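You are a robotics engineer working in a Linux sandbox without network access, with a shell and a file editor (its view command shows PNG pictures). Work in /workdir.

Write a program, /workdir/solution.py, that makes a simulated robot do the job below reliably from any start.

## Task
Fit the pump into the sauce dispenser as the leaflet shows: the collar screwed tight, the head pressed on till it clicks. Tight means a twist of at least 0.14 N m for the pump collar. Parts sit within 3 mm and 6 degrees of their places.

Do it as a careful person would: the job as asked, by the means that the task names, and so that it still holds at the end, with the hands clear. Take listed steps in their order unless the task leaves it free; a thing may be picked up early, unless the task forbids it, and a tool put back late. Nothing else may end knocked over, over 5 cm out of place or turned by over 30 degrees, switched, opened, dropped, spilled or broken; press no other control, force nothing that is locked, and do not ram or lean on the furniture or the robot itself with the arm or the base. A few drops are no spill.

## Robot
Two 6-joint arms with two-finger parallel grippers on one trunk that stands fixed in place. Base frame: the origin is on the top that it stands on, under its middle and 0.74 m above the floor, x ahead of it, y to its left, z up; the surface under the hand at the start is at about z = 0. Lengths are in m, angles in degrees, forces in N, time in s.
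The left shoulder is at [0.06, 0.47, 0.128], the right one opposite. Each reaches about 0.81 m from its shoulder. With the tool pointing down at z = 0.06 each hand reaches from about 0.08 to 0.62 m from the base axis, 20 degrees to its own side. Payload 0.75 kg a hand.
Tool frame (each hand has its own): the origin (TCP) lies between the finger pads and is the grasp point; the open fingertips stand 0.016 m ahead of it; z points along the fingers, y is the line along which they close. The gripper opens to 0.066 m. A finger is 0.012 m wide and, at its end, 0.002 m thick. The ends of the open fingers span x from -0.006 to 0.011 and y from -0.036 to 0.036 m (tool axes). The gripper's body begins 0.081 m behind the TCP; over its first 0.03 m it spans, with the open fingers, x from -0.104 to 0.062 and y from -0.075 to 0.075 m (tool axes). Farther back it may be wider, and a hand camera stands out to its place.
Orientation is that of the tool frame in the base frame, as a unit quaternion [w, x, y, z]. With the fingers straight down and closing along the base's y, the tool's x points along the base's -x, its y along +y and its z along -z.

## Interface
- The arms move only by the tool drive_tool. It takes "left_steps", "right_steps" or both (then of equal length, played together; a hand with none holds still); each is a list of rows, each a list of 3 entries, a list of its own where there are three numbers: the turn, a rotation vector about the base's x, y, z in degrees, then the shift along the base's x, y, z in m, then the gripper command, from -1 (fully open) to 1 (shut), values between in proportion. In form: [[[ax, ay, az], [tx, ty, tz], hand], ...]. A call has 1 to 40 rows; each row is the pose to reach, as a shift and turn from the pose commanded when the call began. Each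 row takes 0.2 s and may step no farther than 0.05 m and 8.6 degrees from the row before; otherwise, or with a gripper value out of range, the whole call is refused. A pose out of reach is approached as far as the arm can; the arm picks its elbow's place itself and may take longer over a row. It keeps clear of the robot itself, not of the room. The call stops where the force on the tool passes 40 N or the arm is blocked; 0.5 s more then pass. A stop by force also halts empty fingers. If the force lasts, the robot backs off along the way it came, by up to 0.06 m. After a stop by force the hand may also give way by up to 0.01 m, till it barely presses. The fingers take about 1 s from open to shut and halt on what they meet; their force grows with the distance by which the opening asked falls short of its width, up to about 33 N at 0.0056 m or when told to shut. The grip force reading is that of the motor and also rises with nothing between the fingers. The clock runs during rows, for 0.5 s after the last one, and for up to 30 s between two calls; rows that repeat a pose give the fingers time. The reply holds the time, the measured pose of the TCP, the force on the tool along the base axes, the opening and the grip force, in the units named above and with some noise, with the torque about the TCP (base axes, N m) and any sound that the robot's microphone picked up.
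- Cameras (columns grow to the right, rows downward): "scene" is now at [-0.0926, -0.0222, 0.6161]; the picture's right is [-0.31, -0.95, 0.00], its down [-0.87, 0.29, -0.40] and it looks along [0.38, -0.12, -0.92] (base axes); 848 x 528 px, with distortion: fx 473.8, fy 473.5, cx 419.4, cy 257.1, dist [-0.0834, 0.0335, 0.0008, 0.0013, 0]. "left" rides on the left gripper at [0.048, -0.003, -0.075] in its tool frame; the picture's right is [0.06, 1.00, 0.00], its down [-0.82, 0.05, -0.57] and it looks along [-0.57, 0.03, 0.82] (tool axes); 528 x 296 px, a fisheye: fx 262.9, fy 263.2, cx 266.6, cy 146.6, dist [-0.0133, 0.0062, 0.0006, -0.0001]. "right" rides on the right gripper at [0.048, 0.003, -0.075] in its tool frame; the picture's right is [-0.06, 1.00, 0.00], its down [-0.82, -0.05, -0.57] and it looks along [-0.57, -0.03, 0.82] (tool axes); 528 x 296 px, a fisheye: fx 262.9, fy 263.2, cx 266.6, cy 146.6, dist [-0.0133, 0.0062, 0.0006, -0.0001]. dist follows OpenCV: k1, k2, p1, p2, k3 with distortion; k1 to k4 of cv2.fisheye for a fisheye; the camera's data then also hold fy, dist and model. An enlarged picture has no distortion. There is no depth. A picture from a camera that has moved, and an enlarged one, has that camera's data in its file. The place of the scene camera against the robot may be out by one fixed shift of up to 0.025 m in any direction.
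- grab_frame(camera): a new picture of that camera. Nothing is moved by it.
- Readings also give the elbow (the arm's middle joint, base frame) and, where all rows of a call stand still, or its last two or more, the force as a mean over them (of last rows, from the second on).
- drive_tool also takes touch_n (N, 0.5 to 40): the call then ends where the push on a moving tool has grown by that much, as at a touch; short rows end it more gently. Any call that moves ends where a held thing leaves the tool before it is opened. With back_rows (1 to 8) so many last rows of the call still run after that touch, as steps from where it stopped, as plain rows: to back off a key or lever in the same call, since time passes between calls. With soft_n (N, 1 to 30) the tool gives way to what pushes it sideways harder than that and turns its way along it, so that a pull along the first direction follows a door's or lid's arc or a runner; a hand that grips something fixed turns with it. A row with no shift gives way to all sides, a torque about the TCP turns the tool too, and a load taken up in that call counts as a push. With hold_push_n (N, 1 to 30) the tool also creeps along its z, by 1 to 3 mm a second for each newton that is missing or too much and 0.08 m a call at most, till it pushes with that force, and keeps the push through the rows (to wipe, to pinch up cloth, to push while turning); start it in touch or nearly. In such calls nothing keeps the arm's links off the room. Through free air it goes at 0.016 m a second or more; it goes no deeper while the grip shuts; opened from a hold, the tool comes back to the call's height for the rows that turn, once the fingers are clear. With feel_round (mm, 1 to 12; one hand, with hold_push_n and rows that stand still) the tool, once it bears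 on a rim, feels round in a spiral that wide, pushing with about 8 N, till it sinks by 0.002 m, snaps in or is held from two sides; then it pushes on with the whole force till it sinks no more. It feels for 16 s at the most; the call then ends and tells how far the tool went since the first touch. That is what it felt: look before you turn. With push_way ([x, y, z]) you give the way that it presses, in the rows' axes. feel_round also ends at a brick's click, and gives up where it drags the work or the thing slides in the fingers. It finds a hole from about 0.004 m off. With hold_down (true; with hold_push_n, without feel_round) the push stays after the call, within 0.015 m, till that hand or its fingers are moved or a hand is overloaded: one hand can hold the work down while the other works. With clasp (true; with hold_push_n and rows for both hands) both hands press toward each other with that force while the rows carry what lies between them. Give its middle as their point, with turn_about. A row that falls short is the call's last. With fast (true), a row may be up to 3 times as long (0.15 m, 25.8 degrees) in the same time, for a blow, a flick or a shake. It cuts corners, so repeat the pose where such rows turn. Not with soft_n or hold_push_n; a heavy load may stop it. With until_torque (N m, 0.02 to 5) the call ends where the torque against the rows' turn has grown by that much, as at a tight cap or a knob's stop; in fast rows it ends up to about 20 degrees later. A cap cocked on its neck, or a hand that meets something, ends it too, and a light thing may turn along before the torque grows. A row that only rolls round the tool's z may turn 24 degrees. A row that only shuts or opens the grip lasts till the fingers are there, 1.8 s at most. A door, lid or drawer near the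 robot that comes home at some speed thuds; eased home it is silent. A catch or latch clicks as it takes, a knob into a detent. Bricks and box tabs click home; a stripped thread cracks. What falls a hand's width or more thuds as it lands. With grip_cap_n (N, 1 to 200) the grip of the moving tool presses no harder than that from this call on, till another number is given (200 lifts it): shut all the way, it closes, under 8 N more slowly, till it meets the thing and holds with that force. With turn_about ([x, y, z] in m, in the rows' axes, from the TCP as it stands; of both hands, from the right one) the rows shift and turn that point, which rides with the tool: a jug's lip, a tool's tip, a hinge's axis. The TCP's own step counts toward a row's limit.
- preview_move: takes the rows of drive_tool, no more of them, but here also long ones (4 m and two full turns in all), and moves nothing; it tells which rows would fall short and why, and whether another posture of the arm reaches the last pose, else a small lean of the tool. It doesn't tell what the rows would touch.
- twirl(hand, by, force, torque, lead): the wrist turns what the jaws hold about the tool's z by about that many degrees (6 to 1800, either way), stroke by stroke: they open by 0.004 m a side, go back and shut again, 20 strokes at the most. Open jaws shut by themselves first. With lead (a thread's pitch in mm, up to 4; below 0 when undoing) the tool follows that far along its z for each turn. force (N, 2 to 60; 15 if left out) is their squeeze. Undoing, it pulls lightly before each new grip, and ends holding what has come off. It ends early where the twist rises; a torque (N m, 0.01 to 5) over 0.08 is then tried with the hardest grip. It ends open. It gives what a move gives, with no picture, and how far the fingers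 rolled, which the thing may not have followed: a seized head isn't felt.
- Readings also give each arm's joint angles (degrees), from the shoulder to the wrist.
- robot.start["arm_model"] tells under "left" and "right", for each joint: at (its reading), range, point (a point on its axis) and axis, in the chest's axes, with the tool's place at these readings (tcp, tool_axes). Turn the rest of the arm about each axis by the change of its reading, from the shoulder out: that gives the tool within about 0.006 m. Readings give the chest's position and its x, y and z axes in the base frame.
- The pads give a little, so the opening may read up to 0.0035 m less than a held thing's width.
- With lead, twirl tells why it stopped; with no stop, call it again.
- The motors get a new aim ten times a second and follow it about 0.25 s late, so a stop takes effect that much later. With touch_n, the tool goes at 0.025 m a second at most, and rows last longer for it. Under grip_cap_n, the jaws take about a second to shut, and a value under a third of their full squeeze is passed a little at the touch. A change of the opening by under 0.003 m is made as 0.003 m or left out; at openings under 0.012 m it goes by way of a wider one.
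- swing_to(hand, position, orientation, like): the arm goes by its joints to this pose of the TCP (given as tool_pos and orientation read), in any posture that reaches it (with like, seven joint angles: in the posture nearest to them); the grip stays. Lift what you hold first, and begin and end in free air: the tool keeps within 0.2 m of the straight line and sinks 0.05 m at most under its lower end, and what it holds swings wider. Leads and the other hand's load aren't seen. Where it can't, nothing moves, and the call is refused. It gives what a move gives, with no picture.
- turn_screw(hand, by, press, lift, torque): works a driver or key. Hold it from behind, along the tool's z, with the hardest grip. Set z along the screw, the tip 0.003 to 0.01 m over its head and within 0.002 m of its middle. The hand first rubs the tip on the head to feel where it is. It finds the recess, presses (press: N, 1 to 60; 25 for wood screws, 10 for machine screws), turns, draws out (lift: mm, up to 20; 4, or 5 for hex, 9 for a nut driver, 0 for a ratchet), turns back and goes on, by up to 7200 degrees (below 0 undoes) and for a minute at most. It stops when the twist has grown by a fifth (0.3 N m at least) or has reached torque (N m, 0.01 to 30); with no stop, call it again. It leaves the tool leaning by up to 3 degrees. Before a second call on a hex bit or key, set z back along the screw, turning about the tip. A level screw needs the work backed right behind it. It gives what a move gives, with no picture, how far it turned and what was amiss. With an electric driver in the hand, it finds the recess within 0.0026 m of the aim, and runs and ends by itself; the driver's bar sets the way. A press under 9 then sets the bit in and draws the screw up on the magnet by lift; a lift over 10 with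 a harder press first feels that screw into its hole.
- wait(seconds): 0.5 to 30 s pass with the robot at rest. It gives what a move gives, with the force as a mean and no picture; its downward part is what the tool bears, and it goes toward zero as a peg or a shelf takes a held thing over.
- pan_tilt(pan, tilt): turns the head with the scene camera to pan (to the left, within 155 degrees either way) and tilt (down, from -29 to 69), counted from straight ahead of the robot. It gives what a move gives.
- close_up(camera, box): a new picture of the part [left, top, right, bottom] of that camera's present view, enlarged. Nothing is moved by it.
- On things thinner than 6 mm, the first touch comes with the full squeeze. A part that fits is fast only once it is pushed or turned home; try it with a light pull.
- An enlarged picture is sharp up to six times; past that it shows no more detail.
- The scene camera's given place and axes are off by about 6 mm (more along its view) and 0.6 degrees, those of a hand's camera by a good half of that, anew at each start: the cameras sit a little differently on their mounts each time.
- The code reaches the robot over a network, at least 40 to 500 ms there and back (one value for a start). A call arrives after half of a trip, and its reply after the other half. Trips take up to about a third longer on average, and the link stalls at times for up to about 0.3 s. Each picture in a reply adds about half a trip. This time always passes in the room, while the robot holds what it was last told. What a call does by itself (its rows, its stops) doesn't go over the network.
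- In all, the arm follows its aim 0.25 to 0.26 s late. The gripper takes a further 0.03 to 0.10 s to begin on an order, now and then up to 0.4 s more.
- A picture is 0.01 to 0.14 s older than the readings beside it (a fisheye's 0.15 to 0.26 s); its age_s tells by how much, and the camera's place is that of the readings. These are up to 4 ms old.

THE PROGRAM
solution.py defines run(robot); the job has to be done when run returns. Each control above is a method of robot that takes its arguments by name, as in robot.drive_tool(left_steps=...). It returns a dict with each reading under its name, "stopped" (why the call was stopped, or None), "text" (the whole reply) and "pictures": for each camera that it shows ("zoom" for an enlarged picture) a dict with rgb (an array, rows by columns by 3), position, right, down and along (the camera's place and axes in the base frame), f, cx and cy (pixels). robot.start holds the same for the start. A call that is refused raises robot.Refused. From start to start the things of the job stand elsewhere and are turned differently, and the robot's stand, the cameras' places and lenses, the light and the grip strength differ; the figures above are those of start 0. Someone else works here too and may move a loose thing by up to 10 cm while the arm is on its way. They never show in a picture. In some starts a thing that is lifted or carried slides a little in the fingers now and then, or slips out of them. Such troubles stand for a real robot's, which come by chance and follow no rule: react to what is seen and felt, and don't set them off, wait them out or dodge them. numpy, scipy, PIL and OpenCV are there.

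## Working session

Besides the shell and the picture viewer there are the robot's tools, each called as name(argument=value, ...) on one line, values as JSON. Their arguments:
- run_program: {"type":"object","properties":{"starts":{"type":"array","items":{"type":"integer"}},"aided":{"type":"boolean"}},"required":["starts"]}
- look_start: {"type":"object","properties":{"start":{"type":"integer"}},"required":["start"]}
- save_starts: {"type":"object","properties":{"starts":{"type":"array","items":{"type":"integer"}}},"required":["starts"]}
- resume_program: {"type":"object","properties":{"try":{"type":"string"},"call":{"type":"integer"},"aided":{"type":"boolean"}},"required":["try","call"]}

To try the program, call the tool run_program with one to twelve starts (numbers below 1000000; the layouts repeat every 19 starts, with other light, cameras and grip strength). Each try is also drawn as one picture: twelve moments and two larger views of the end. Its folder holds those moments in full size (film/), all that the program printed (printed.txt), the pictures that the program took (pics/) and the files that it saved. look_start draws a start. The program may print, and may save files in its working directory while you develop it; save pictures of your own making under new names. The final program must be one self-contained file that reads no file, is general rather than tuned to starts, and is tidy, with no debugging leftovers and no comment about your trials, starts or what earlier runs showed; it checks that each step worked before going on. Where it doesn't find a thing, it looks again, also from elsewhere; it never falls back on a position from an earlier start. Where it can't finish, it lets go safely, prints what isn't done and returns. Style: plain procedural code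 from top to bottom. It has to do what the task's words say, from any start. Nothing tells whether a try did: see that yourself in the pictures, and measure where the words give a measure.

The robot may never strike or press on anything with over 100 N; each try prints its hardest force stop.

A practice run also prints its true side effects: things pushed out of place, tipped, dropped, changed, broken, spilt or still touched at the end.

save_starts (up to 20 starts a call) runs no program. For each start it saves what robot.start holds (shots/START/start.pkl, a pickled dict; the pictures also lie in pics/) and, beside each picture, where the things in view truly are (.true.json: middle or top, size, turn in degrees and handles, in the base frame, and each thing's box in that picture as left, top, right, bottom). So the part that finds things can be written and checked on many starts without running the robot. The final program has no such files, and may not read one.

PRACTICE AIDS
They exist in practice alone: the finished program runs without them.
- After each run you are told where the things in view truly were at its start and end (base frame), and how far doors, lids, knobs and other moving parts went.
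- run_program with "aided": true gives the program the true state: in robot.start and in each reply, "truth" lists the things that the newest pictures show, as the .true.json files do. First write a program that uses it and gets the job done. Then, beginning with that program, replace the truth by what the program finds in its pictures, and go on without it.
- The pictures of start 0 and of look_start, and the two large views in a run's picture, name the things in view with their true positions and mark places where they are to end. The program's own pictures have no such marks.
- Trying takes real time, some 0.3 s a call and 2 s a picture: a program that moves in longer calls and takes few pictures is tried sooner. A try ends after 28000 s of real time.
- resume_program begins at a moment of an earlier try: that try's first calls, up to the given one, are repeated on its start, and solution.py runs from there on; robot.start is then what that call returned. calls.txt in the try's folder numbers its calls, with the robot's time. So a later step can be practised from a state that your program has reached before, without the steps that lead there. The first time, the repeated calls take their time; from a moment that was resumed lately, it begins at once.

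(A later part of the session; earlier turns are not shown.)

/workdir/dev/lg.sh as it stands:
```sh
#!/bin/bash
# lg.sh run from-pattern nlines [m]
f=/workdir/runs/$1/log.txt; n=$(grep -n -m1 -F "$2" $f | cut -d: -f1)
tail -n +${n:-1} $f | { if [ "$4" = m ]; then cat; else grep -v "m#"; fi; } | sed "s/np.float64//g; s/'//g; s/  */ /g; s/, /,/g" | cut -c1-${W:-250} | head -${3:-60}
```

View /workdir/runs/028_start19/film.png

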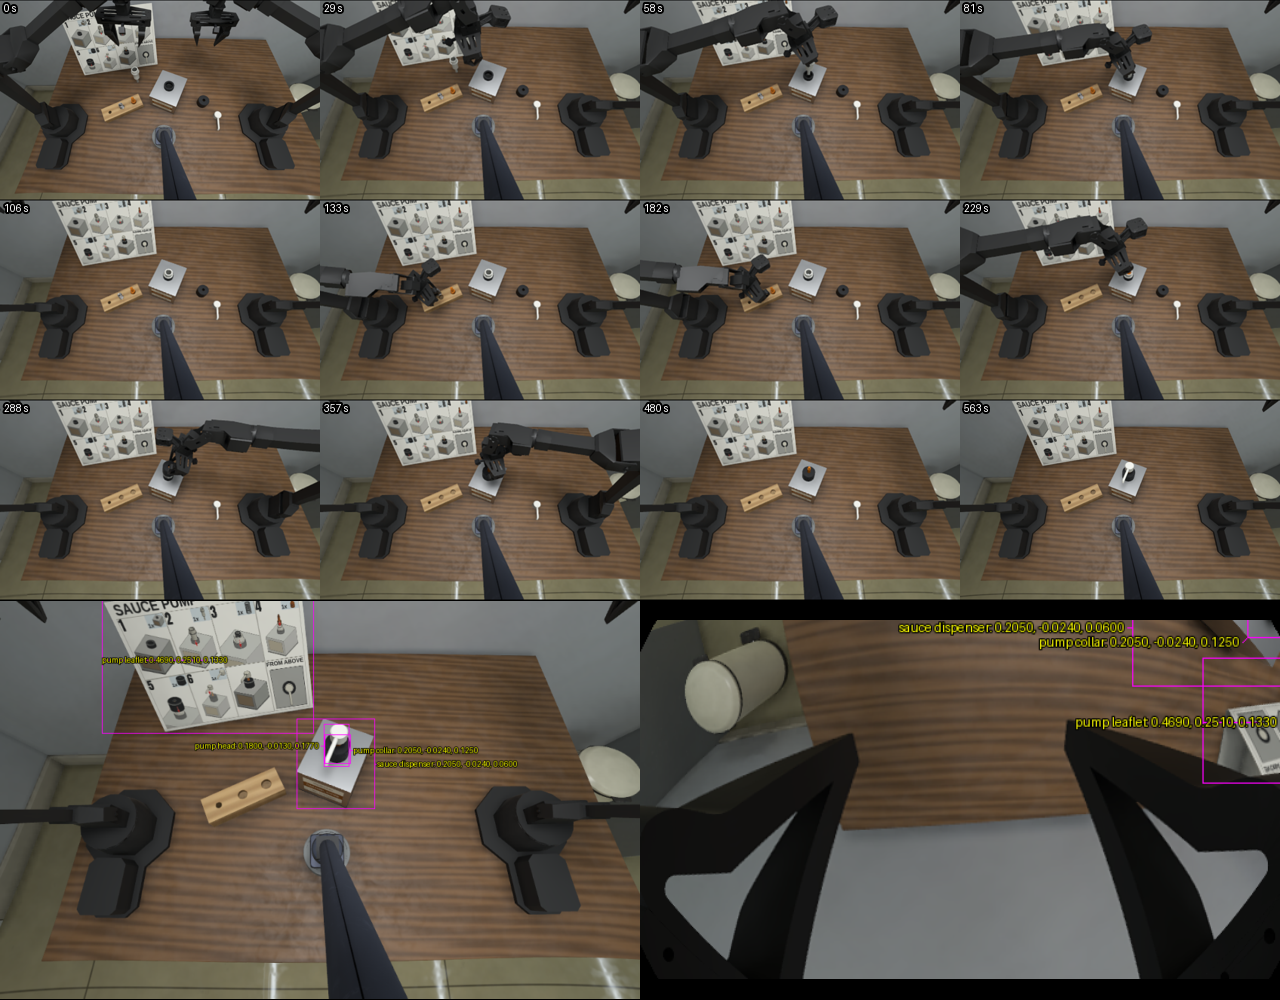

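```bash
cd /workdir; dev/lg.sh 028_start19 "> screw_collar" 110
```

```text
> screw_collar [] call 213 t=310 real=604
 < survey [] {leaflet: [467.1,256.3,0.0,-79],dispenser: [206.0,-22.2,0.0,-113],block: [134.5,195.1,0.0,-64],head: [105.4,-257.6,0.0,-93]}
 < stroke_plans [] [((2.0689655172413794),right,0,np.int64(330),np.int64(290))]
 < see_dispenser [right,0.028] skew [4.4,-7.0,0.5] [-1.7 1.9 -0. ] p [204.8,-21.8,211.0] F [-3.4,-13.6,-4.6] tw 0.029 w 66.1/0 q6 -144
 < see_dispenser [right,0.006] skew [4.6,-7.1,0.8] [-1.7 1.7 0.3] p [205.5,-22.2,185.8] F [4.6,16.8,2.8] tw -0.001 w 66.1/0 q6 -143
 < see_part [right,collar] (rel [-0.5,0.2,115.8] tilt [ 0.5 -0.2] yaw -0.0,[[0.205,-0.024,0.134],138.0,0,[0.115,0.153]])
 < roll [right,3] p [205.7,-23.0,144.2] F [-2.9,-11.0,-2.1] tw 0.029 w 66.1/0 q6 -141
 < see_dispenser [right,0.006] skew [4.4,-7.1,-0.0] [-1.7 1.9 0.5] p [204.7,-23.5,151.8] F [-1.1,-5.4,-2.1] tw -0.063 w 65.5/0 q6 -143
 < see_part [right,collar] (rel [-0.2,0.2,113.5] tilt [ 0.5 -0.1] yaw -0.0,[[0.205,-0.024,0.131],-154.0,0,[0.113,0.15]])
 < roll [right,3] p [206.2,-22.0,142.0] F [4.5,13.8,2.5] tw 0.006 w 65.5/0 q6 -141
 < see_dispenser [right,0.006] skew [4.5,-6.8,0.1] [-1.7 1.8 0.5] p [203.8,-24.9,146.2] F [1.4,2.5,0.4] tw 0.007 w 65.5/0 q6 -144
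 < see_part [right,collar] (rel [-0.3,0.2,111.0] tilt [ 0.6 -0.2] yaw -0.0,[[0.205,-0.024,0.129],-85.0,0,[0.11,0.148]])
 < roll [right,3] p [207.3,-23.5,139.6] F [3.4,11.6,-0.9] tw 0.050 w 65.5/0 q6 -141
 < see_dispenser [right,0.006] skew [4.3,-7.1,0.3] [-1.7 1.8 0.6] p [204.7,-24.6,147.0] F [1.1,-0.9,-1.6] tw -0.024 w 66.1/0 q6 -144
 < see_part [right,collar] (rel [-0.3,0.2,108.4] tilt [ 0.5 -0.1] yaw 0.0,[[0.205,-0.024,0.127],-15.0,0,[0.108,0.145]])
 < roll [right,3] p [205.8,-22.8,136.8] F [0.3,0.4,0.8] tw 0.050 w 66.1/0 q6 -141
 call 265 drive_tool stopped in row 29 (right hand): the torque grew by the amount asked; the commanded pose is now the measured one {stopped in row 29 (right hand): the torque grew by the amount asked; the commanded pose is now the measured one}
 < roll [right,1.5] p [209.2,-21.4,132.8] F [-2.6,-5.0,-0.3] tw -0.045 w 52.4/9 q6 57
 < roll [right,1.5] p [209.2,-21.3,132.8] F [1.3,7.7,4.5] tw 0.225 w 52.4/9 q6 57
 < roll [right,1.5] p [209.3,-21.4,132.9] F [1.3,1.5,1.6] tw 0.292 w 52.4/9 q6 58
 < roll [right,1.5] p [209.4,-21.5,132.8] F [1.1,1.0,1.5] tw 0.288 w 52.4/10 q6 59
 < roll [right,1.5] p [209.5,-21.5,132.8] F [-0.9,-5.8,0.6] tw 0.288 w 52.4/10 q6 61
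 < roll [right,1.5] p [209.7,-21.6,132.8] F [-1.2,-4.3,-0.7] tw 0.291 w 52.4/10 q6 63
 < roll [right,1.5] p [209.8,-21.6,132.9] F [-0.6,-3.5,0.2] tw 0.295 w 52.0/15 q6 64
 < roll [right,1.5] p [209.7,-21.7,132.9] F [0.7,-3.8,0.4] tw 0.366 w 52.0/16 q6 65
 < see_dispenser [right,0.006] skew [5.1,-6.7,2.4] [-2. 1.6 0.5] p [209.1,-21.2,179.7] F [0.7,1.0,-5.4] tw 0.018 w 66.1/0 q6 67
 < see_part [right,collar] (rel [-0.0,0.1,104.8] tilt [0.3 0. ] yaw -0.0,[[0.205,-0.024,0.125],137.0,0,[0.106,0.144]])
 < attempt [] (True,)
> fit_head [] call 279 t=469 real=953
 < survey [] {leaflet: [467.1,256.3,0.0,-79],dispenser: [205.7,-22.3,0.0,-113],block: [134.5,195.1,0.0,-64],head: [105.4,-257.6,0.0,-93]}
> find_label [] call 285 t=476 real=968
 < read_label [] (True,(-113.17934875707758))
> take [head] call 286 t=476 real=970
 < plans [head] [((3.0),right,12,[72.0,-14.0,149.0,13.0,39.0,-70.0])]
> check_hand [right] call 286 t=476 real=970
 < close_in [head,right] err [-1.0,0.3,0.1] [0. 0. 0.3] p [102.6,-258.9,18.6] F [-2.3,-1.4,1.2] tw -0.083 w 32.6/34 q6 -71
> set_in [head] call 303 t=506 real=1006
 < see_dispenser [right,0.025] rel [25.2,28.6,198.8] tilt [-2.7 -1.7] yaw -0.7 skew [-1.0,-2.3,-1.8] [-0.1 4.3 0.7] p [221.8,-55.7,220.7] F [-4.8,-10.4,-5.5] tw 0.008 w 32.6/33 q6 -46 TRUTH [[0.198,-0.051,0.208],-113.0,1,[0.195,0.22]]
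 < see_dispenser [right,0.005] rel [2.7,3.1,186.3] tilt [1.8 1.7] yaw 0.2 skew [2.9,-6.3,-0.8] [-1.8 2.6 0.8] p [207.9,-27.0,208.1] F [-0.9,-1.6,-2.3] tw 0.011 w 32.6/33 q6 -45 TRUTH [[0.182,-0.018,0.198],-112.0,2,[0.185,0.212]]
 < see_dispenser [right,0.005] rel [0.4,0.0,186.0] tilt [-0.2 0. ] yaw 0.4 skew [3.6,-6.5,-0.4] [-1.9 2.7 0.6] p [205.6,-22.7,207.9] F [5.2,13.3,2.8] tw 0.027 w 32.6/33 q6 -43 TRUTH [[0.18,-0.014,0.197],-112.0,0,[0.185,0.21]]
 < see_dispenser [right,0.005] rel [-0.1,0.1,179.7] tilt [-0. 0.1] yaw -0.0 skew [3.7,-6.6,-0.5] [-1.8 2.7 0.7] p [205.9,-22.4,201.5] F [4.3,12.9,3.4] tw 0.051 w 32.6/33 q6 -43 TRUTH [[0.18,-0.014,0.191],-112.0,0,[0.179,0.203]]
> press_home [right] call 319 t=528 real=1075
 < bear_down [right,0.004] p [206.0,-22.3,195.5] F [4.2,9.7,5.3] tw -0.041 w 32.6/33 q6 -43 lean [-4.5 11.2]
 < bear_down [right,0.004] p [206.1,-21.5,193.0] F [3.2,9.6,11.5] tw -0.006 w 32.6/32 q6 -43 lean [-4.4 11.6]
 < bear_down [right,0.004] p [205.9,-23.0,192.4] F [-1.0,-1.8,8.2] tw 0.025 w 32.6/33 q6 -43 lean [-4.6 11.4]
 < bear_down [right,0.004] p [206.4,-21.6,192.3] F [-0.1,-0.9,13.9] tw -0.039 w 32.6/32 q6 -43 lean [-4.4 11.7]
 < bear_down [right,0.004] p [206.1,-21.9,191.4] F [-0.7,-0.1,14.7] tw 0.001 w 32.6/33 q6 -43 lean [-4.6 11.5]
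 < bear_down [right,0.004] p [206.2,-21.4,190.9] F [1.8,2.7,20.5] tw -0.048 w 32.6/33 q6 -43 lean [-4.6 11.7]
 < bear_down [right,0.004] p [206.1,-21.9,190.5] F [-1.2,-6.2,18.4] tw -0.068 w 32.6/33 q6 -43 lean [-4.6 11.5]
 < bear_down [right,0.004] p [206.1,-21.4,189.9] F [0.4,-1.2,25.9] tw -0.068 w 32.6/33 q6 -43 lean [-4.5 11.6]
 call 328 drive_tool None {heard: snap}
 < bear_down [right,0.004] p [206.1,-21.2,186.1] F [0.2,-1.3,25.1] tw -0.035 w 32.6/33 q6 -43 lean [-4.3 10.9]
 < bear_down [right,(-0.006280929748316659)] p [205.6,-22.7,186.5] F [-0.4,0.4,5.4] tw 0.034 w 32.6/33 q6 -43 lean [-4.6 10.5]
 < bear_down [right,(-0.006280929748316659)] p [205.5,-23.0,186.7] F [-0.3,0.2,-0.4] tw 0.031 w 32.6/33 q6 -43 lean [-4.8 10.3]
 < bear_down [right,(-0.006280929748316659)] p [205.4,-23.4,189.3] F [-0.9,-0.9,-2.4] tw 0.022 w 32.6/33 q6 -43 lean [-4.9 10.1]
 < see_dispenser [right,0.008] rel [1.0,0.1,167.3] tilt [-0.5 0.3] yaw -0.0 skew [3.5,-6.6,-0.3] [-1.8 2.7 0.7] p [205.5,-23.2,189.1] F [-0.9,-0.9,-2.4] tw 0.022 w 32.6/33 q6 -43 TRUTH [[0.18,-0.015,0.179],-112.0,0,[0.167,0.191]]
> let_go [right,head] call 332 t=550 real=1157
> inspect [head,True] call 335 t=556 real=1168
 < see_dispenser [right,0.015] skew [4.4,-6.8,0.5] [-2.3 2. 0.3] p [210.5,-33.8,229.9] F [1.8,7.5,-0.1] tw -0.035 w 65.5/0 q6 -43
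 < see_part [right,head] (rel [0.1,-0.2,163.7] tilt [-0.9 0.2] yaw 0.1,[[0.18,-0.013,0.177],-112.0,2,[0.164,0.189]])
 < attempt [] (True,)
The pump is fitted: the collar is tight and the head has clicked on.
end real=1179 calls 338 t 563.2
```

```bash
cd /workdir && dev/lg.sh 028_start20 "> screw_collar" 30; echo; grep -n -B12 -A6 "Trouble" runs/028_start21/log.txt | grep -v "m#" | cut -c1-250
```

```text
> screw_collar [] call 260 t=354 real=646
 < survey [] {leaflet: [603.3,183.6,0.0,-89],dispenser: [322.5,10.9,0.0,-87],block: [336.8,195.4,0.0,-105],head: [324.0,-101.2,0.0,-41]}
 < stroke_plans [] [((2.0689655172413794),right,0,np.int64(650),np.int64(290))]
 travel FAILED right [322.1,10.7,214.0] p [297.0,-471.5,351.3] F [0.4,0.0,1.0] tw -0.046 w 66.0/0 q6 -2
Trouble: the hand cant get to the collar.
> back_off [] call 268 t=368 real=665
> screw_collar [] call 269 t=369 real=666
 < survey [] {leaflet: [603.3,183.6,0.0,-89],dispenser: [322.5,10.9,0.0,-87],block: [336.8,195.4,0.0,-105],head: [324.0,-101.2,0.0,-41]}
 < stroke_plans [] [((2.0689655172413794),right,0,np.int64(650),np.int64(290))]
 travel FAILED right [322.1,10.7,214.0] p [296.7,-471.5,350.8] F [-0.5,0.8,0.8] tw -0.024 w 66.0/0 q6 -2
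Trouble: the hand cant get to the collar.
> back_off [] call 275 t=375 real=678
> screw_collar [] call 276 t=376 real=679
 < survey [] {leaflet: [603.3,183.5,0.0,-89],dispenser: [322.5,10.9,0.0,-87],block: [336.8,195.4,0.0,-105],head: [324.0,-101.2,0.0,-41]}
 < stroke_plans [] [((2.0689655172413794),right,0,np.int64(650),np.int64(290))]
 travel FAILED right [322.1,10.7,214.0] p [296.7,-471.5,350.5] F [-1.2,-0.2,0.5] tw -0.015 w 66.0/0 q6 -2
Trouble: the hand cant get to the collar.
> back_off [] call 282 t=382 real=691
> screw_collar [] call 283 t=383 real=693
 < survey [] {leaflet: [603.3,183.6,0.0,-89],dispenser: [322.5,10.9,0.0,-87],block: [336.8,195.4,0.0,-105],head: [324.0,-101.2,0.0,-41]}
 < stroke_plans [] [((2.0689655172413794),right,0,np.int64(650),np.int64(290))]
 travel FAILED right [322.0,10.7,214.0] p [296.7,-471.5,350.3] F [-0.2,0.1,-0.2] tw -0.052 w 66.0/0 q6 -2
Trouble: the hand cant get to the collar.
> back_off [] call 289 t=388 real=705
> screw_collar [] call 290 t=390 real=706
 < survey [] {leaflet: [603.3,183.6,0.0,-89],dispenser: [322.5,10.9,0.0,-87],block: [336.8,195.4,0.0,-105],head: [324.0,-101.2,0.0,-41]}
 < stroke_plans [] [((2.0689655172413794),right,0,np.int64(650),np.int64(290))]
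 travel FAILED right [322.1,10.7,214.0] p [296.7,-471.7,350.1] F [-1.7,-0.5,1.0] tw 0.016 w 66.0/0 q6 -2
Trouble: the hand cant get to the collar.
> back_off [] call 296 t=395 real=718

238-  < see_dispenser ['right', 0.028]  skew [3.0, 5.1, -1.3] [-4.3 -1.  -1.7] p [154.7, -63.9, 210.6] F [-2.7, -11.0, -2.3] tw -0.049 w 66.0/0 q6 -145
240-  < see_dispenser ['right', 0.006]  skew [2.9, 5.1, -1.8] [-4.3 -1.  -1.1] p [156.2, -61.7, 188.9] F [2.4, 13.6, 0.8] tw -0.049 w 66.0/0 q6 -142
242-  < see_part ['right', 'collar'] ('rel [-0.4, -0.0, 115.4] tilt [ 0.2 -0.1] yaw 0.0', [[0.156, -0.06, 0.134], 136.0, 0, [0.115, 0.153]])
243-  < roll ['right', 3] p [156.5, -60.4, 144.1] F [-1.5, -6.4, -1.3] tw 0.044 w 66.0/0 q6 -140
245-  < see_dispenser ['right', 0.006]  skew [2.4, 4.7, -1.9] [-4.2 -1.  -0.7] p [154.7, -62.2, 149.2] F [2.0, 7.9, 2.1] tw -0.007 w 65.6/0 q6 -142
247-  < see_part ['right', 'collar'] ('rel [-0.5, 0.4, 113.1] tilt [ 0.4 -0.2] yaw -0.0', [[0.156, -0.06, 0.131], -148.0, 0, [0.113, 0.15]])
248-  < roll ['right', 3] p [155.9, -61.3, 142.5] F [-0.2, -0.9, 1.6] tw 0.014 w 65.6/0 q6 -141
249:Trouble: row 1 steps farther than a row can; nothing moved.
250-> back_off [] call 280 t=410 real=782
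251-> screw_collar [] call 283 t=415 real=788
```

```bash
cd /workdir && dev/lg.sh 028_start24 "> fit_part" 70 m
```

```text
> fit_part [barrel] call 6 t=4 real=10
 m#4 scene leaf q 0.69 d [-0.6,0.5,-0.5] rot [0.1,0.7,0.1] t=4 (0.2s)
 m#5 scene disp q 0.88 d [0.3,-1.1,-1.4] rot [-0.3,0.1,-0.1] t=4 (0.5s)
 m#6 scene bloc q 0.99 d [0.8,-0.0,-3.1] rot [-0.2,0.1,-0.0] t=4 (0.5s)
 m#7 scene coll q 0.76 d [-1.3,1.4,3.9] rot [-0.0,0.1,-0.0] t=4 (0.3s)
 m#8 scene head q 0.84 d [-0.3,-0.1,-0.3] rot [-0.4,-0.0,0.1] t=4 (0.3s)
 m#9 scene barr q 0.39 d [-3.2,1.3,-0.3] rot [0.0,0.0,-1.1] t=4 (0.2s)
 m#10 scene barr q 0.44 d [-4.6,3.0,-0.4] rot [-0.0,-0.0,-0.7] t=4 (0.3s)
 m#11 scene barr q 0.11 d [9.8,-1.1,0.9] rot [0.1,-0.0,4.5] t=4 (0.3s)
 m#12 scene plun q 0.71 d [0.5,0.5,-0.9] rot [-0.3,-0.0,0.0] t=4 (0.3s)
 m#13 scene spri q 0.69 d [0.3,0.3,-0.1] rot [-0.3,-0.1,0.0] t=4 (0.3s)
 < survey [] {leaflet: [375.8,272.2,0.0,-96],dispenser: [223.9,-84.0,0.0,-43],block: [109.7,139.6,0.0,77],collar: [44.5,-269.0,0.0,0],head: [-65.6,-129.2,0.0,-152],plunger: [96.6,81.4,26.0,77],spring: [109.9,139.9,26.0,77]}
> take [barrel] call 17 t=4 real=46
 m#14 right barr q 0.06 d [-1.8,11.0,1.2] rot [-0.0,-0.0,0.3] t=22 (0.4s)
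 m#15 right barr q 0.00 d [0.0,0.0,0.0] rot [0.0,0.0,0.0] t=22 (0.0s)
 m#16 right barr q 0.11 d [0.6,2.8,0.0] rot [0.0,0.0,-1.0] t=22 (0.4s)
 m#17 left barr q 0.09 d [2.0,-3.8,2.2] rot [-0.0,0.0,6.1] t=32 (0.3s)
 m#18 left barr q 0.08 d [-28.6,-1.3,-3.1] rot [0.0,-0.1,-11.2] t=32 (0.4s)
 m#19 left barr q 0.09 d [9.2,-0.8,0.8] rot [0.0,-0.0,6.4] t=32 (0.3s)
 m#20 left barr q 0.08 d [-12.6,-34.1,18.4] rot [0.2,0.1,-0.0] t=39 (0.5s)
 m#21 left barr q 0.13 d [12.3,-27.2,2.8] rot [0.0,-0.1,3.8] t=39 (0.7s)
 m#22 left barr q 0.03 d [7.4,-3.4,0.5] rot [-0.0,-0.1,-2.5] t=39 (0.4s)
 m#23 left barr q 0.09 d [2.6,1.2,-2.2] rot [-0.0,-0.1,2.0] t=39 (0.4s)
 m#24 left barr q 0.08 d [2.6,-1.1,0.2] rot [0.0,-0.2,-0.7] t=46 (0.3s)
 m#25 left barr q 0.07 d [-0.5,-11.2,4.3] rot [-0.2,-0.1,4.1] t=46 (0.3s)
 m#26 left barr q 0.05 d [8.1,-1.1,0.8] rot [0.0,0.0,4.7] t=46 (0.3s)
 m#27 right barr q 0.02 d [0.4,-6.3,-1.3] rot [0.0,0.0,0.0] t=56 (0.4s)
 m#28 right barr q 0.23 d [1.6,25.0,4.8] rot [0.1,0.0,-6.7] t=56 (0.4s)
 m#29 right barr q 0.02 d [-7.0,17.9,2.7] rot [0.1,0.1,-4.5] t=56 (0.3s)
 m#30 right barr q 0.09 d [-6.1,-10.7,-3.0] rot [-0.0,-0.0,0.6] t=56 (0.3s)
 m#31 right barr q 0.14 d [3.2,13.0,-0.1] rot [-0.0,0.0,0.2] t=71 (0.8s)
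 m#32 left barr q 0.15 d [-3.3,-23.5,12.3] rot [0.6,-0.0,-0.0] t=81 (0.4s)
 m#33 left barr q 0.13 d [-11.4,-29.8,12.5] rot [-0.1,-0.6,1.8] t=81 (0.3s)
 m#34 left barr q 0.08 d [-15.8,-19.5,8.0] rot [-0.1,-0.3,-3.6] t=81 (0.3s)
 m#35 left barr q 0.08 d [-10.5,23.0,-6.9] rot [-0.6,-0.0,-4.1] t=81 (0.4s)
 m#36 right barr q 0.67 d [-2.3,2.6,-0.7] rot [0.8,1.6,-0.0] t=93 (0.6s)
 < plans [barrel] [((4.6),left,45,[-127.0,12.0,109.0,54.0,53.0,-99.0])]
> check_hand [left] call 64 t=93 real=185
 m#37 left disp q 0.87 d [-12.3,12.8,-3.8] rot [0.8,3.8,0.3] t=104 (0.6s)
 < see_dispenser [left,0.03] skew [-7.3,-6.9,1.7] [-3. -1.9 1.7] p [195.6,-16.8,251.7] F [-3.9,12.3,-4.9] tw -0.042 w 66.0/0 q6 -2
 m#38 left barr q 0.67 d [12.8,6.1,-13.3] rot [-0.0,-0.9,-0.0] t=111 (0.6s)
 m#39 left barr q 0.62 d [0.5,-0.4,0.4] rot [-0.3,0.1,-0.1] t=115 (0.6s)
 m#40 left barr q 0.61 d [0.9,-0.8,0.8] rot [-0.4,-0.1,-0.1] t=120 (0.6s)
 < close_in [barrel,left] err [-1.5,0.3,-0.1] [-0.1 -0.2 0.2] p [-85.6,52.8,101.1] F [-4.5,-4.9,0.7] tw 0.040 w 30.6/33 q6 98
 m#41 left barr q 0.64 d [-0.9,0.9,0.0] rot [0.8,0.7,0.0] t=124 (0.5s)
> set_in [barrel] call 81 t=124 real=228
 travel FAILED left [196.5,-40.1,254.2] p [-86.3,53.6,144.1] F [-0.8,-0.8,-7.5] tw -0.061 w 30.6/33 q6 91
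Trouble: the hand cant get to the dispenser.
> back_off [] call 81 t=124 real=228
> fit_part [barrel] call 82 t=126 real=231
 m#42 scene leaf q 0.69 d [0.9,2.0,-1.4] rot [-0.3,0.9,-0.4] t=133 (0.2s)
 m#43 scene disp q 0.88 d [0.7,-0.2,-1.4] rot [-0.4,0.1,-0.0] t=133 (0.6s)
 m#44 scene bloc q 0.99 d [1.0,0.8,-3.0] rot [-0.2,0.1,-0.0] t=133 (0.6s)
 m#45 scene coll q 0.75 d [-0.8,1.7,3.7] rot [-0.0,0.0,-0.0] t=133 (0.4s)
 m#46 scene head q 0.85 d [0.1,-0.1,-0.4] rot [-0.4,-0.1,-0.0] t=133 (0.3s)
 m#47 scene plun q 0.71 d [0.3,0.1,-0.9] rot [-0.3,0.0,0.0] t=133 (0.4s)
 m#48 scene spri q 0.68 d [0.1,0.1,-0.2] rot [-0.3,-0.1,0.0] t=133 (0.4s)
 < survey [] {leaflet: [375.6,273.6,0.0,-97],dispenser: [223.9,-84.1,0.0,-43],block: [109.7,139.6,0.0,77],collar: [44.5,-269.0,0.0,0],head: [-65.6,-129.2,0.0,-152],plunger: [96.6,81.4,26.0,77],spring: [110.0,139.9,26.0,77]}
> set_in [barrel] call 91 t=133 real=264
 m#49 left barr q 0.63 d [-0.2,-0.2,-0.1] rot [-0.1,0.1,0.0] t=143 (0.4s)
 m#50 left disp q 0.93 d [6.8,3.4,-4.6] rot [-0.3,-0.3,1.6] t=143 (0.5s)
 < see_dispenser [left,0.025] rel [-48.3,4.7,135.7] tilt [ 1.4 -0.2] yaw 43.5 skew [-13.4,-10.2,-1.4] [-1.8 -2.1 2.8] p [190.2,-43.9,249.0] F [1.5,-2.3,4.9] tw 0.077 w 30.6/32 q6 29 TRUTH [[0.193,-0.048,0.191],49.0,1,[0.135,0.248]]
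 m#51 left barr q 0.59 d [-1.9,3.5,0.1] rot [2.1,1.2,0.0] t=151 (0.7s)
 m#52 left disp q 0.00 d [0.0,0.0,0.0] rot [0.0,0.0,0.0] t=151 (0.0s)
Trouble: the dispenser is not where it was.
> back_off [] call 100 t=151 real=294
> fit_part [barrel] call 101 t=153 real=298
 m#53 scene leaf q 0.70 d [1.1,0.6,-1.4] rot [-0.3,0.9,-0.0] t=159 (0.2s)
 m#54 scene disp q 0.88 d [0.7,-0.2,-1.4] rot [-0.4,0.1,-0.0] t=159 (0.6s)
 m#55 scene bloc q 0.99 d [1.0,0.8,-3.0] rot [-0.2,0.1,0.0] t=159 (0.5s)
```

View /workdir/runs/028_start24/film.png

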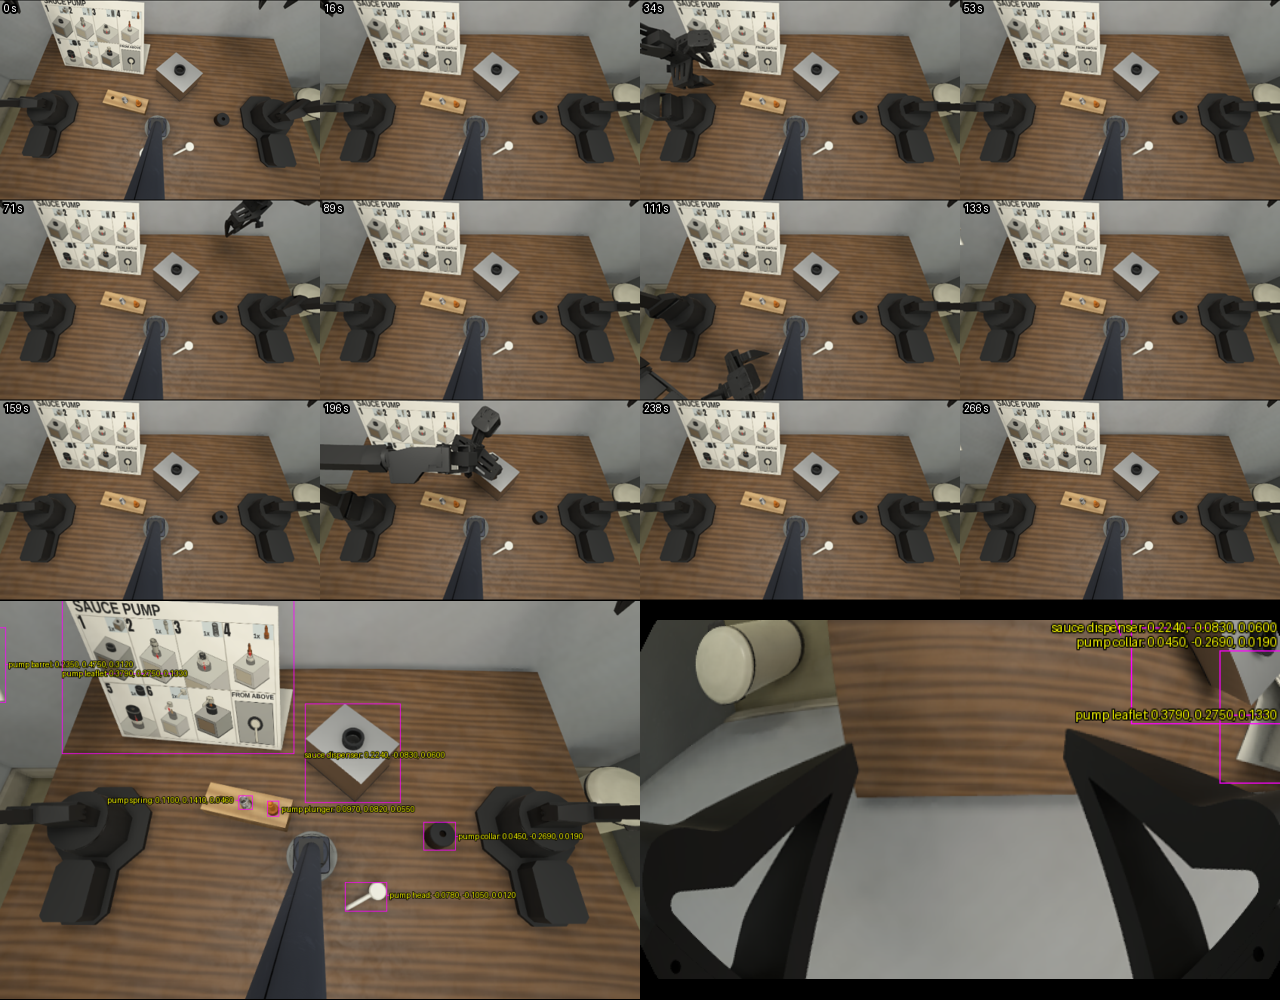

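```bash
cd /workdir && grep -h "plans \['" runs/028_*/log.txt | sed "s/np.float64//g" | cut -c1-120; dev/lg.sh 028_start19 "> set_in" 22 m | cut -c1-150
```

```text
  < plans ['barrel'] [((2.5), 'left', 25, [-53.0, -1.0, 118.0, -5.0, 39.0, 10.0])]
  < plans ['spring'] [((6.0), 'left', 25, [-86.0, -17.0, 145.0, 26.0, 32.0, -60.0])]
  < plans ['plunger'] [((3.4), 'left', 25, [-81.0, -7.0, 134.0, 21.0, 31.0, -50.0])]
  < plans ['collar'] [((1.9), 'right', 25, [81.0, -5.0, 143.0, -39.0, 32.0, 82.0])]
  < plans ['head'] [((3.0), 'right', 12, [72.0, -14.0, 149.0, 13.0, 39.0, -70.0])]
  < plans ['barrel'] [((2.5), 'left', 25, [-34.0, -3.0, 120.0, 3.0, 38.0, -5.0])]
  < plans ['spring'] [((5.8), 'left', 25, [-41.0, 2.0, 125.0, -15.0, 31.0, 33.0])]
  < plans ['plunger'] [((3.3), 'left', 25, [-50.0, 6.0, 118.0, -6.0, 33.0, 16.0])]
  < plans ['collar'] [((3.2), 'right', 12, [50.0, -21.0, 154.0, -16.0, 49.0, 105.0])]
  < plans ['collar'] [((5.9), 'right', 25, [26.0, -6.0, 146.0, 6.0, 64.0, -162.0])]
  < plans ['barrel'] [((2.5), 'left', 25, [-97.0, -10.0, 128.0, 5.0, 38.0, -10.0])]
  < plans ['spring'] [((5.9), 'left', 25, [-52.0, -6.0, 135.0, -18.0, 29.0, 38.0])]
  < plans ['plunger'] [((3.3), 'right', 25, [73.0, 42.0, 59.0, -0.0, 54.0, 1.0])]
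  < plans ['collar'] [((1.6), 'right', 25, [44.0, 16.0, 114.0, 21.0, 32.0, -48.0])]
  < plans ['head'] [((2.9), 'right', 12, [77.0, -12.0, 149.0, 6.0, 36.0, -45.0])]
  < plans ['barrel'] [((2.5), 'left', 25, [-40.0, -19.0, 136.0, -3.0, 38.0, 7.0])]
  < plans ['spring'] [((5.8), 'left', 25, [-57.0, 5.0, 121.0, 16.0, 31.0, -32.0])]
  < plans ['plunger'] [((3.3), 'right', 25, [63.0, 42.0, 59.0, 3.0, 54.0, -8.0])]
  < plans ['collar'] [((1.8), 'right', 25, [27.0, 5.0, 130.0, 33.0, 34.0, -72.0])]
  < plans ['head'] [((3.3), 'right', 12, [27.0, 8.0, 124.0, -18.0, 49.0, 103.0])]
  < plans ['barrel'] [((2.5), 'right', 25, [79.0, 3.0, 113.0, -3.0, 40.0, 6.0])]
  < plans ['spring'] [((6.8), 'left', 35, [-32.0, -4.0, 136.0, -51.0, 35.0, 91.0])]
  < plans ['plunger'] [((3.5), 'right', 35, [70.0, 46.0, 54.0, -6.0, 45.0, 7.0])]
  < plans ['collar'] [((1.9), 'right', 25, [85.0, 4.0, 131.0, -38.0, 35.0, 84.0])]
  < plans ['head'] [((4.3), 'right', 12, [26.0, 9.0, 121.0, 8.0, 59.0, -141.0])]
  < plans ['barrel'] [((4.6), 'left', 45, [-127.0, 12.0, 109.0, 54.0, 53.0, -99.0])]
> set_in [barrel] call 33 t=49 real=87
 m#17 left barr q 0.59 d [0.2,-0.9,-0.2] rot [-0.4,-0.0,-0.0] t=53 (0.3s)
 m#18 left disp q 0.92 d [-0.3,-0.5,1.4] rot [-0.1,0.4,0.5] t=53 (0.7s)
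 < see_dispenser [left,0.025] rel [-31.6,-29.9,135.7] tilt [ 0.6 -0.4] yaw 104.9 skew [7.2,7.8,2.3] [-1.5 2.4 2.8] p [189.4,20.5,252.5] F [-3.1,10.7,-
 m#19 left barr q 0.53 d [-0.2,0.7,0.1] rot [0.3,0.0,-0.0] t=62 (0.4s)
 m#20 left disp q 0.90 d [-0.1,0.0,-0.1] rot [0.0,-0.2,0.1] t=62 (0.2s)
 < see_dispenser [left,0.005] rel [0.1,-0.6,127.6] tilt [-0.1 0.4] yaw 104.5 skew [7.0,9.0,2.3] [-1.2 2.4 2.8] p [206.1,-19.4,244.2] F [4.3,-15.9,4.4]
 m#21 left barr q 0.61 d [-0.2,0.2,-0.0] rot [0.1,0.1,-0.0] t=70 (0.3s)
 m#22 left disp q 0.71 d [0.6,0.3,0.0] rot [0.2,-0.1,0.3] t=70 (0.2s)
 < see_dispenser [left,0.005] rel [0.1,-1.1,84.7] tilt [-0.2 0.2] yaw 104.8 skew [7.4,8.8,2.1] [-1. 2.2 3. ] p [205.2,-19.0,201.3] F [-0.9,2.0,1.7] tw
 m#23 left barr q 0.60 d [0.0,-0.0,-0.0] rot [-0.0,-0.0,0.0] t=77 (0.3s)
 m#24 left disp q 0.73 d [0.1,-0.2,0.2] rot [-0.0,0.0,-0.1] t=77 (0.2s)
 < see_dispenser [left,0.005] rel [0.5,-0.4,84.5] tilt [-0.2 0.1] yaw 105.0 skew [7.5,8.5,2.2] [-1. 2.3 3. ] p [205.5,-19.5,201.2] F [3.2,-10.9,2.9] t
> sink [62,105] call 54 t=77 real=145
 < bear_down [left,0.005] p [205.5,-18.8,194.9] F [0.0,-1.1,4.9] tw 0.040 w 30.6/34 q6 10 lean [ 9.4 -23.4]
 < bear_down [left,0.005] p [205.3,-19.5,186.7] F [-0.9,0.3,2.8] tw -0.053 w 30.6/33 q6 10 lean [ 9.3 -23.2]
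 < bear_down [left,0.005] p [205.5,-19.0,178.9] F [-0.6,-2.3,4.1] tw -0.017 w 30.6/33 q6 10 lean [ 9.2 -23.4]
 < lower [left] err [-0.2,0.5,0.3] p [205.5,-19.0,178.9] F [-0.6,-2.3,4.1] tw -0.017 w 30.6/33 q6 10
 m#25 left barr q 0.59 d [-0.2,-0.6,-0.1] rot [-0.3,0.1,-0.0] t=83 (0.3s)
 m#26 left disp q 0.72 d [0.1,0.3,-0.2] rot [0.0,0.0,0.1] t=83 (0.2s)
 < see_dispenser [left,0.005] rel [0.4,-0.3,62.4] tilt [-0.2 -0. ] yaw 104.7 skew [7.3,8.3,2.2] [-1. 2.3 3.1] p [205.4,-19.2,179.1] F [-0.6,-2.3,4.1] 
> sink [30,105] call 58 t=83 real=158
```

```bash
cd /workdir && python3 -m dev.ov 3 600 028_start19 18 20 22 028_start24 50 51 9 10 14 36; grep -n -B14 -A3 "fingers have not closed" runs/028_start20/log.txt | sed "s/np.float64//g; s/'//g; s/  */ /g; s/, /,/g" | cut -c1-250
```

```text
178- call 182 drive_tool None {right hand out of reach,approached as far as the arm can: "row 1 (row 1: the arm would meet the robots body; short by 0.012 m and 0.0 degrees)"}
179- call 183 drive_tool None {right hand out of reach,approached as far as the arm can: "row 1 (row 1: the arm would meet the robots body; short by 0.005 m and 1.0 degrees)"}
180- call 184 drive_tool None {right hand out of reach,approached as far as the arm can: "row 1 (row 1: the arm would meet the robots body; short by 0.005 m and 0.0 degrees)"}
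181- call 185 drive_tool None {right hand out of reach,approached as far as the arm can: "row 1 (row 1: the arm would meet the robots body; short by 0.006 m and 0.0 degrees)"}
182- call 186 drive_tool None {right hand out of reach,approached as far as the arm can: "row 1 (row 1: the arm would meet the robots body; short by 0.005 m and 0.0 degrees)"}
183- call 187 drive_tool None {right hand out of reach,approached as far as the arm can: "row 1 (row 1: the arm would meet the robots body; short by 0.005 m and 0.0 degrees)"}
184- m#83 right coll q 0.63 d [0.1,0.1,-0.1] rot [0.1,-0.1,-0.1] t=255 (0.6s)
185- call 189 drive_tool None {right hand out of reach,approached as far as the arm can: "row 1 (row 1: the arm would meet the robots body; short by 0.012 m and 0.0 degrees)"}
186- call 190 drive_tool None {right hand out of reach,approached as far as the arm can: "row 1 (row 1: the arm would meet the robots body; short by 0.005 m and 0.0 degrees)"}
187- call 191 drive_tool None {right hand out of reach,approached as far as the arm can: "row 1 (row 1: the arm would meet the robots body; short by 0.005 m and 0.0 degrees)"}
188- call 192 drive_tool None {right hand out of reach,approached as far as the arm can: "row 1 (row 1: the arm would meet the robots body; short by 0.005 m and 0.0 degrees)"}
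189- call 193 drive_tool None {right hand out of reach,approached as far as the arm can: "row 1 (row 1: the arm would meet the robots body; short by 0.005 m and 0.0 degrees)"}
190- call 194 drive_tool None {right hand out of reach,approached as far as the arm can: "row 1 (row 1: the arm would meet the robots body; short by 0.005 m and 0.0 degrees)"}
191- m#84 right coll q 0.63 d [-0.0,-0.1,-0.0] rot [-0.0,0.0,-0.0] t=262 (0.6s)
192:Trouble: the fingers have not closed on the collar.
193-> back_off [] call 196 t=265 real=478
194-> fit_part [collar] call 198 t=269 real=484
195- m#85 scene leaf q 0.75 d [-1.0,-0.2,0.9] rot [0.8,0.0,0.0] t=273 (0.2s)
```

View /workdir/pics/m.png

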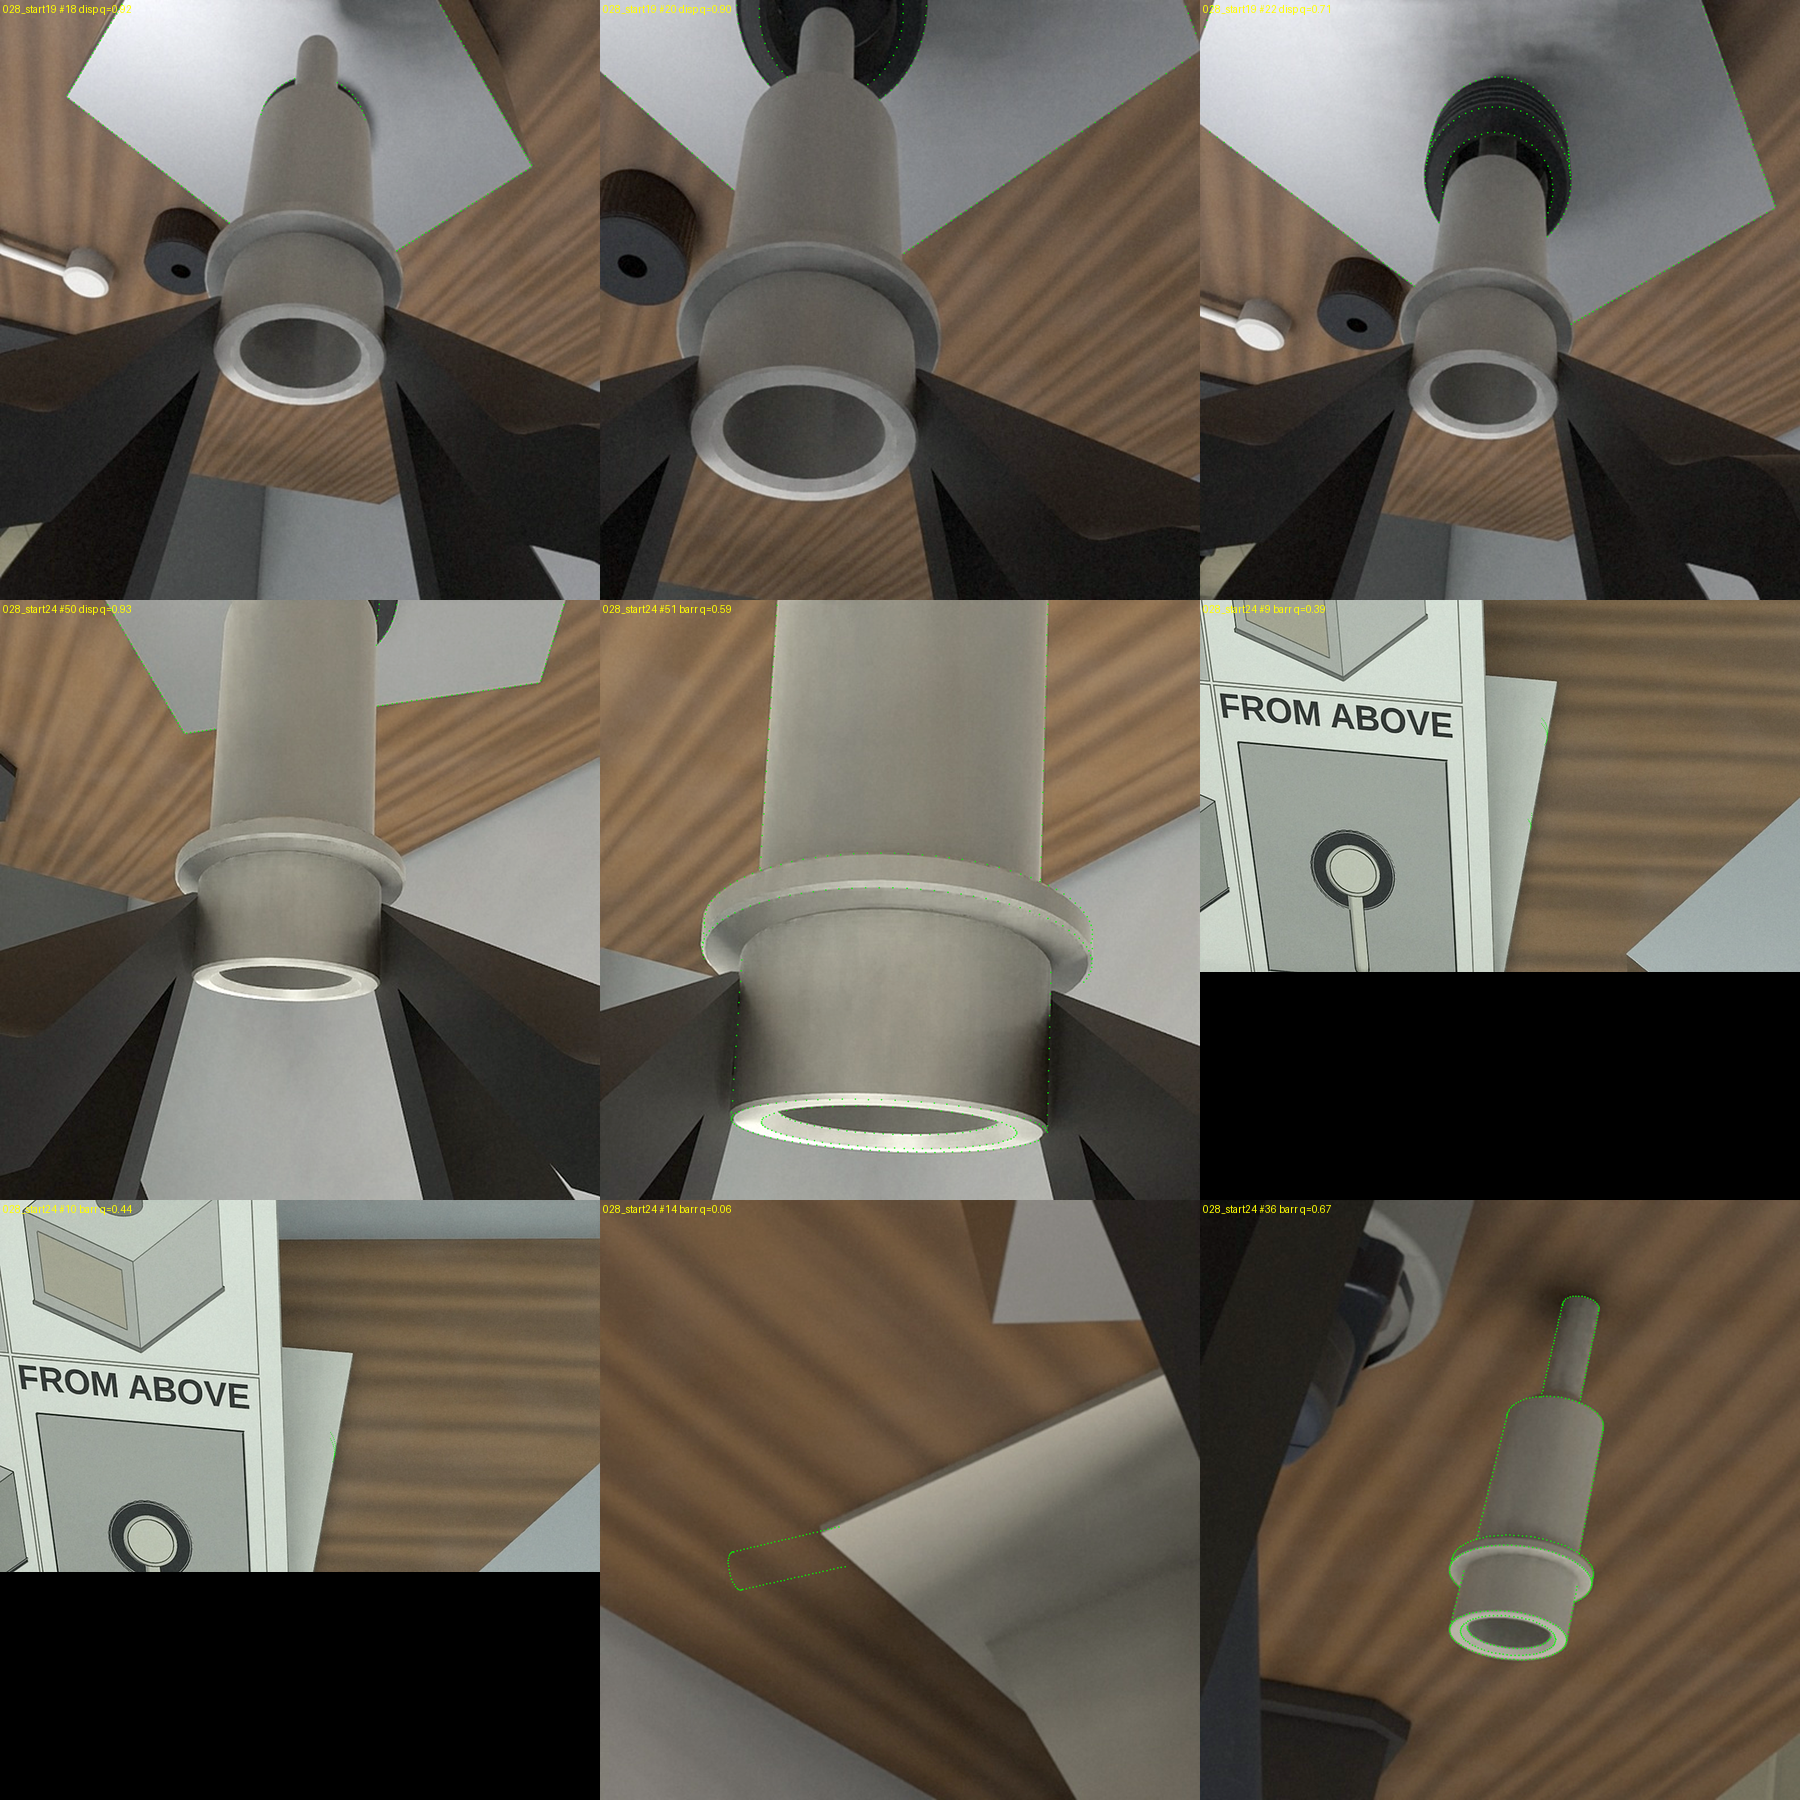

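```bash
cd /workdir && grep -l preview dev/*.py; grep -rh -A3 "preview" runs/*/printed.txt | head -20 | cut -c1-600; cat dev/off.py; ls runs/028_start24/*.pkl | grep -v ov_; ls runs/028_start20/*.pkl | grep -v ov_;  grep -h "out of reach" runs/02[3-8]*/log.txt | sed 's/.*can.: //' | sed 's/[0-9]\+/N/g' | sort | uniq -c | sort -rn | head
```

```text
dev/e1.py
import pickle,json,sys,time
import numpy as np
def load_core(extra=''):
    import glob
    ns={}; exec(compile(''.join(open(f).read() for f in sorted(glob.glob('src/[a-y]_*.py')))+extra,'core','exec'),ns); return ns
class Fake:
    def __init__(s,start): s.start=start
def truths(s):
    T={}
    for c in ['scene','left','right']:
        for t in json.load(open(f'shots/{s}/pics/000_{c}.true.json'))['things']: T[t['name'].split()[-1]]=t
    return T
def setup(ns,s,fill=True):
    d=pickle.load(open(f'shots/{s}/start.pkl','rb')); now=ns['now']; now.clear(); ns['things'].clear(); ns['fitted'].clear()
    now.update(robot=Fake(d),reply=d,grip={'left':-1,'right':-1},read={},skew={'left':np.eye(3),'right':np.eye(3)}); ns['take_readings'](d)
    out={}
    for n,t in truths(s).items():
        T=ns['frame']([*t['centre'][:2],t['foot_top_z'][0]],ns['rz'](t['yaw']))
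        out[n]=T@ns['frame']([0,0.0275,0]) if n=='head' else T
    if 'block' not in out: out['block']=ns['rise'](-0.026)@out['spring']
    if fill: ns['things'].update(out)
    return out
runs/028_start24/calls.pkl
runs/028_start24/state_176.pkl
runs/028_start24/state_6.pkl
runs/028_start20/calls.pkl
runs/028_start20/state_118.pkl
runs/028_start20/state_160.pkl
runs/028_start20/state_260.pkl
runs/028_start20/state_304.pkl
runs/028_start20/state_7.pkl
runs/028_start20/state_75.pkl
     18 "row N (row N: the arm would meet the robot's body; short by N.N m and N.N degrees)"}
      6 'row N (row N: joint N at its end (N is at the shoulder); short by N.N m and N.N degrees)'}
```

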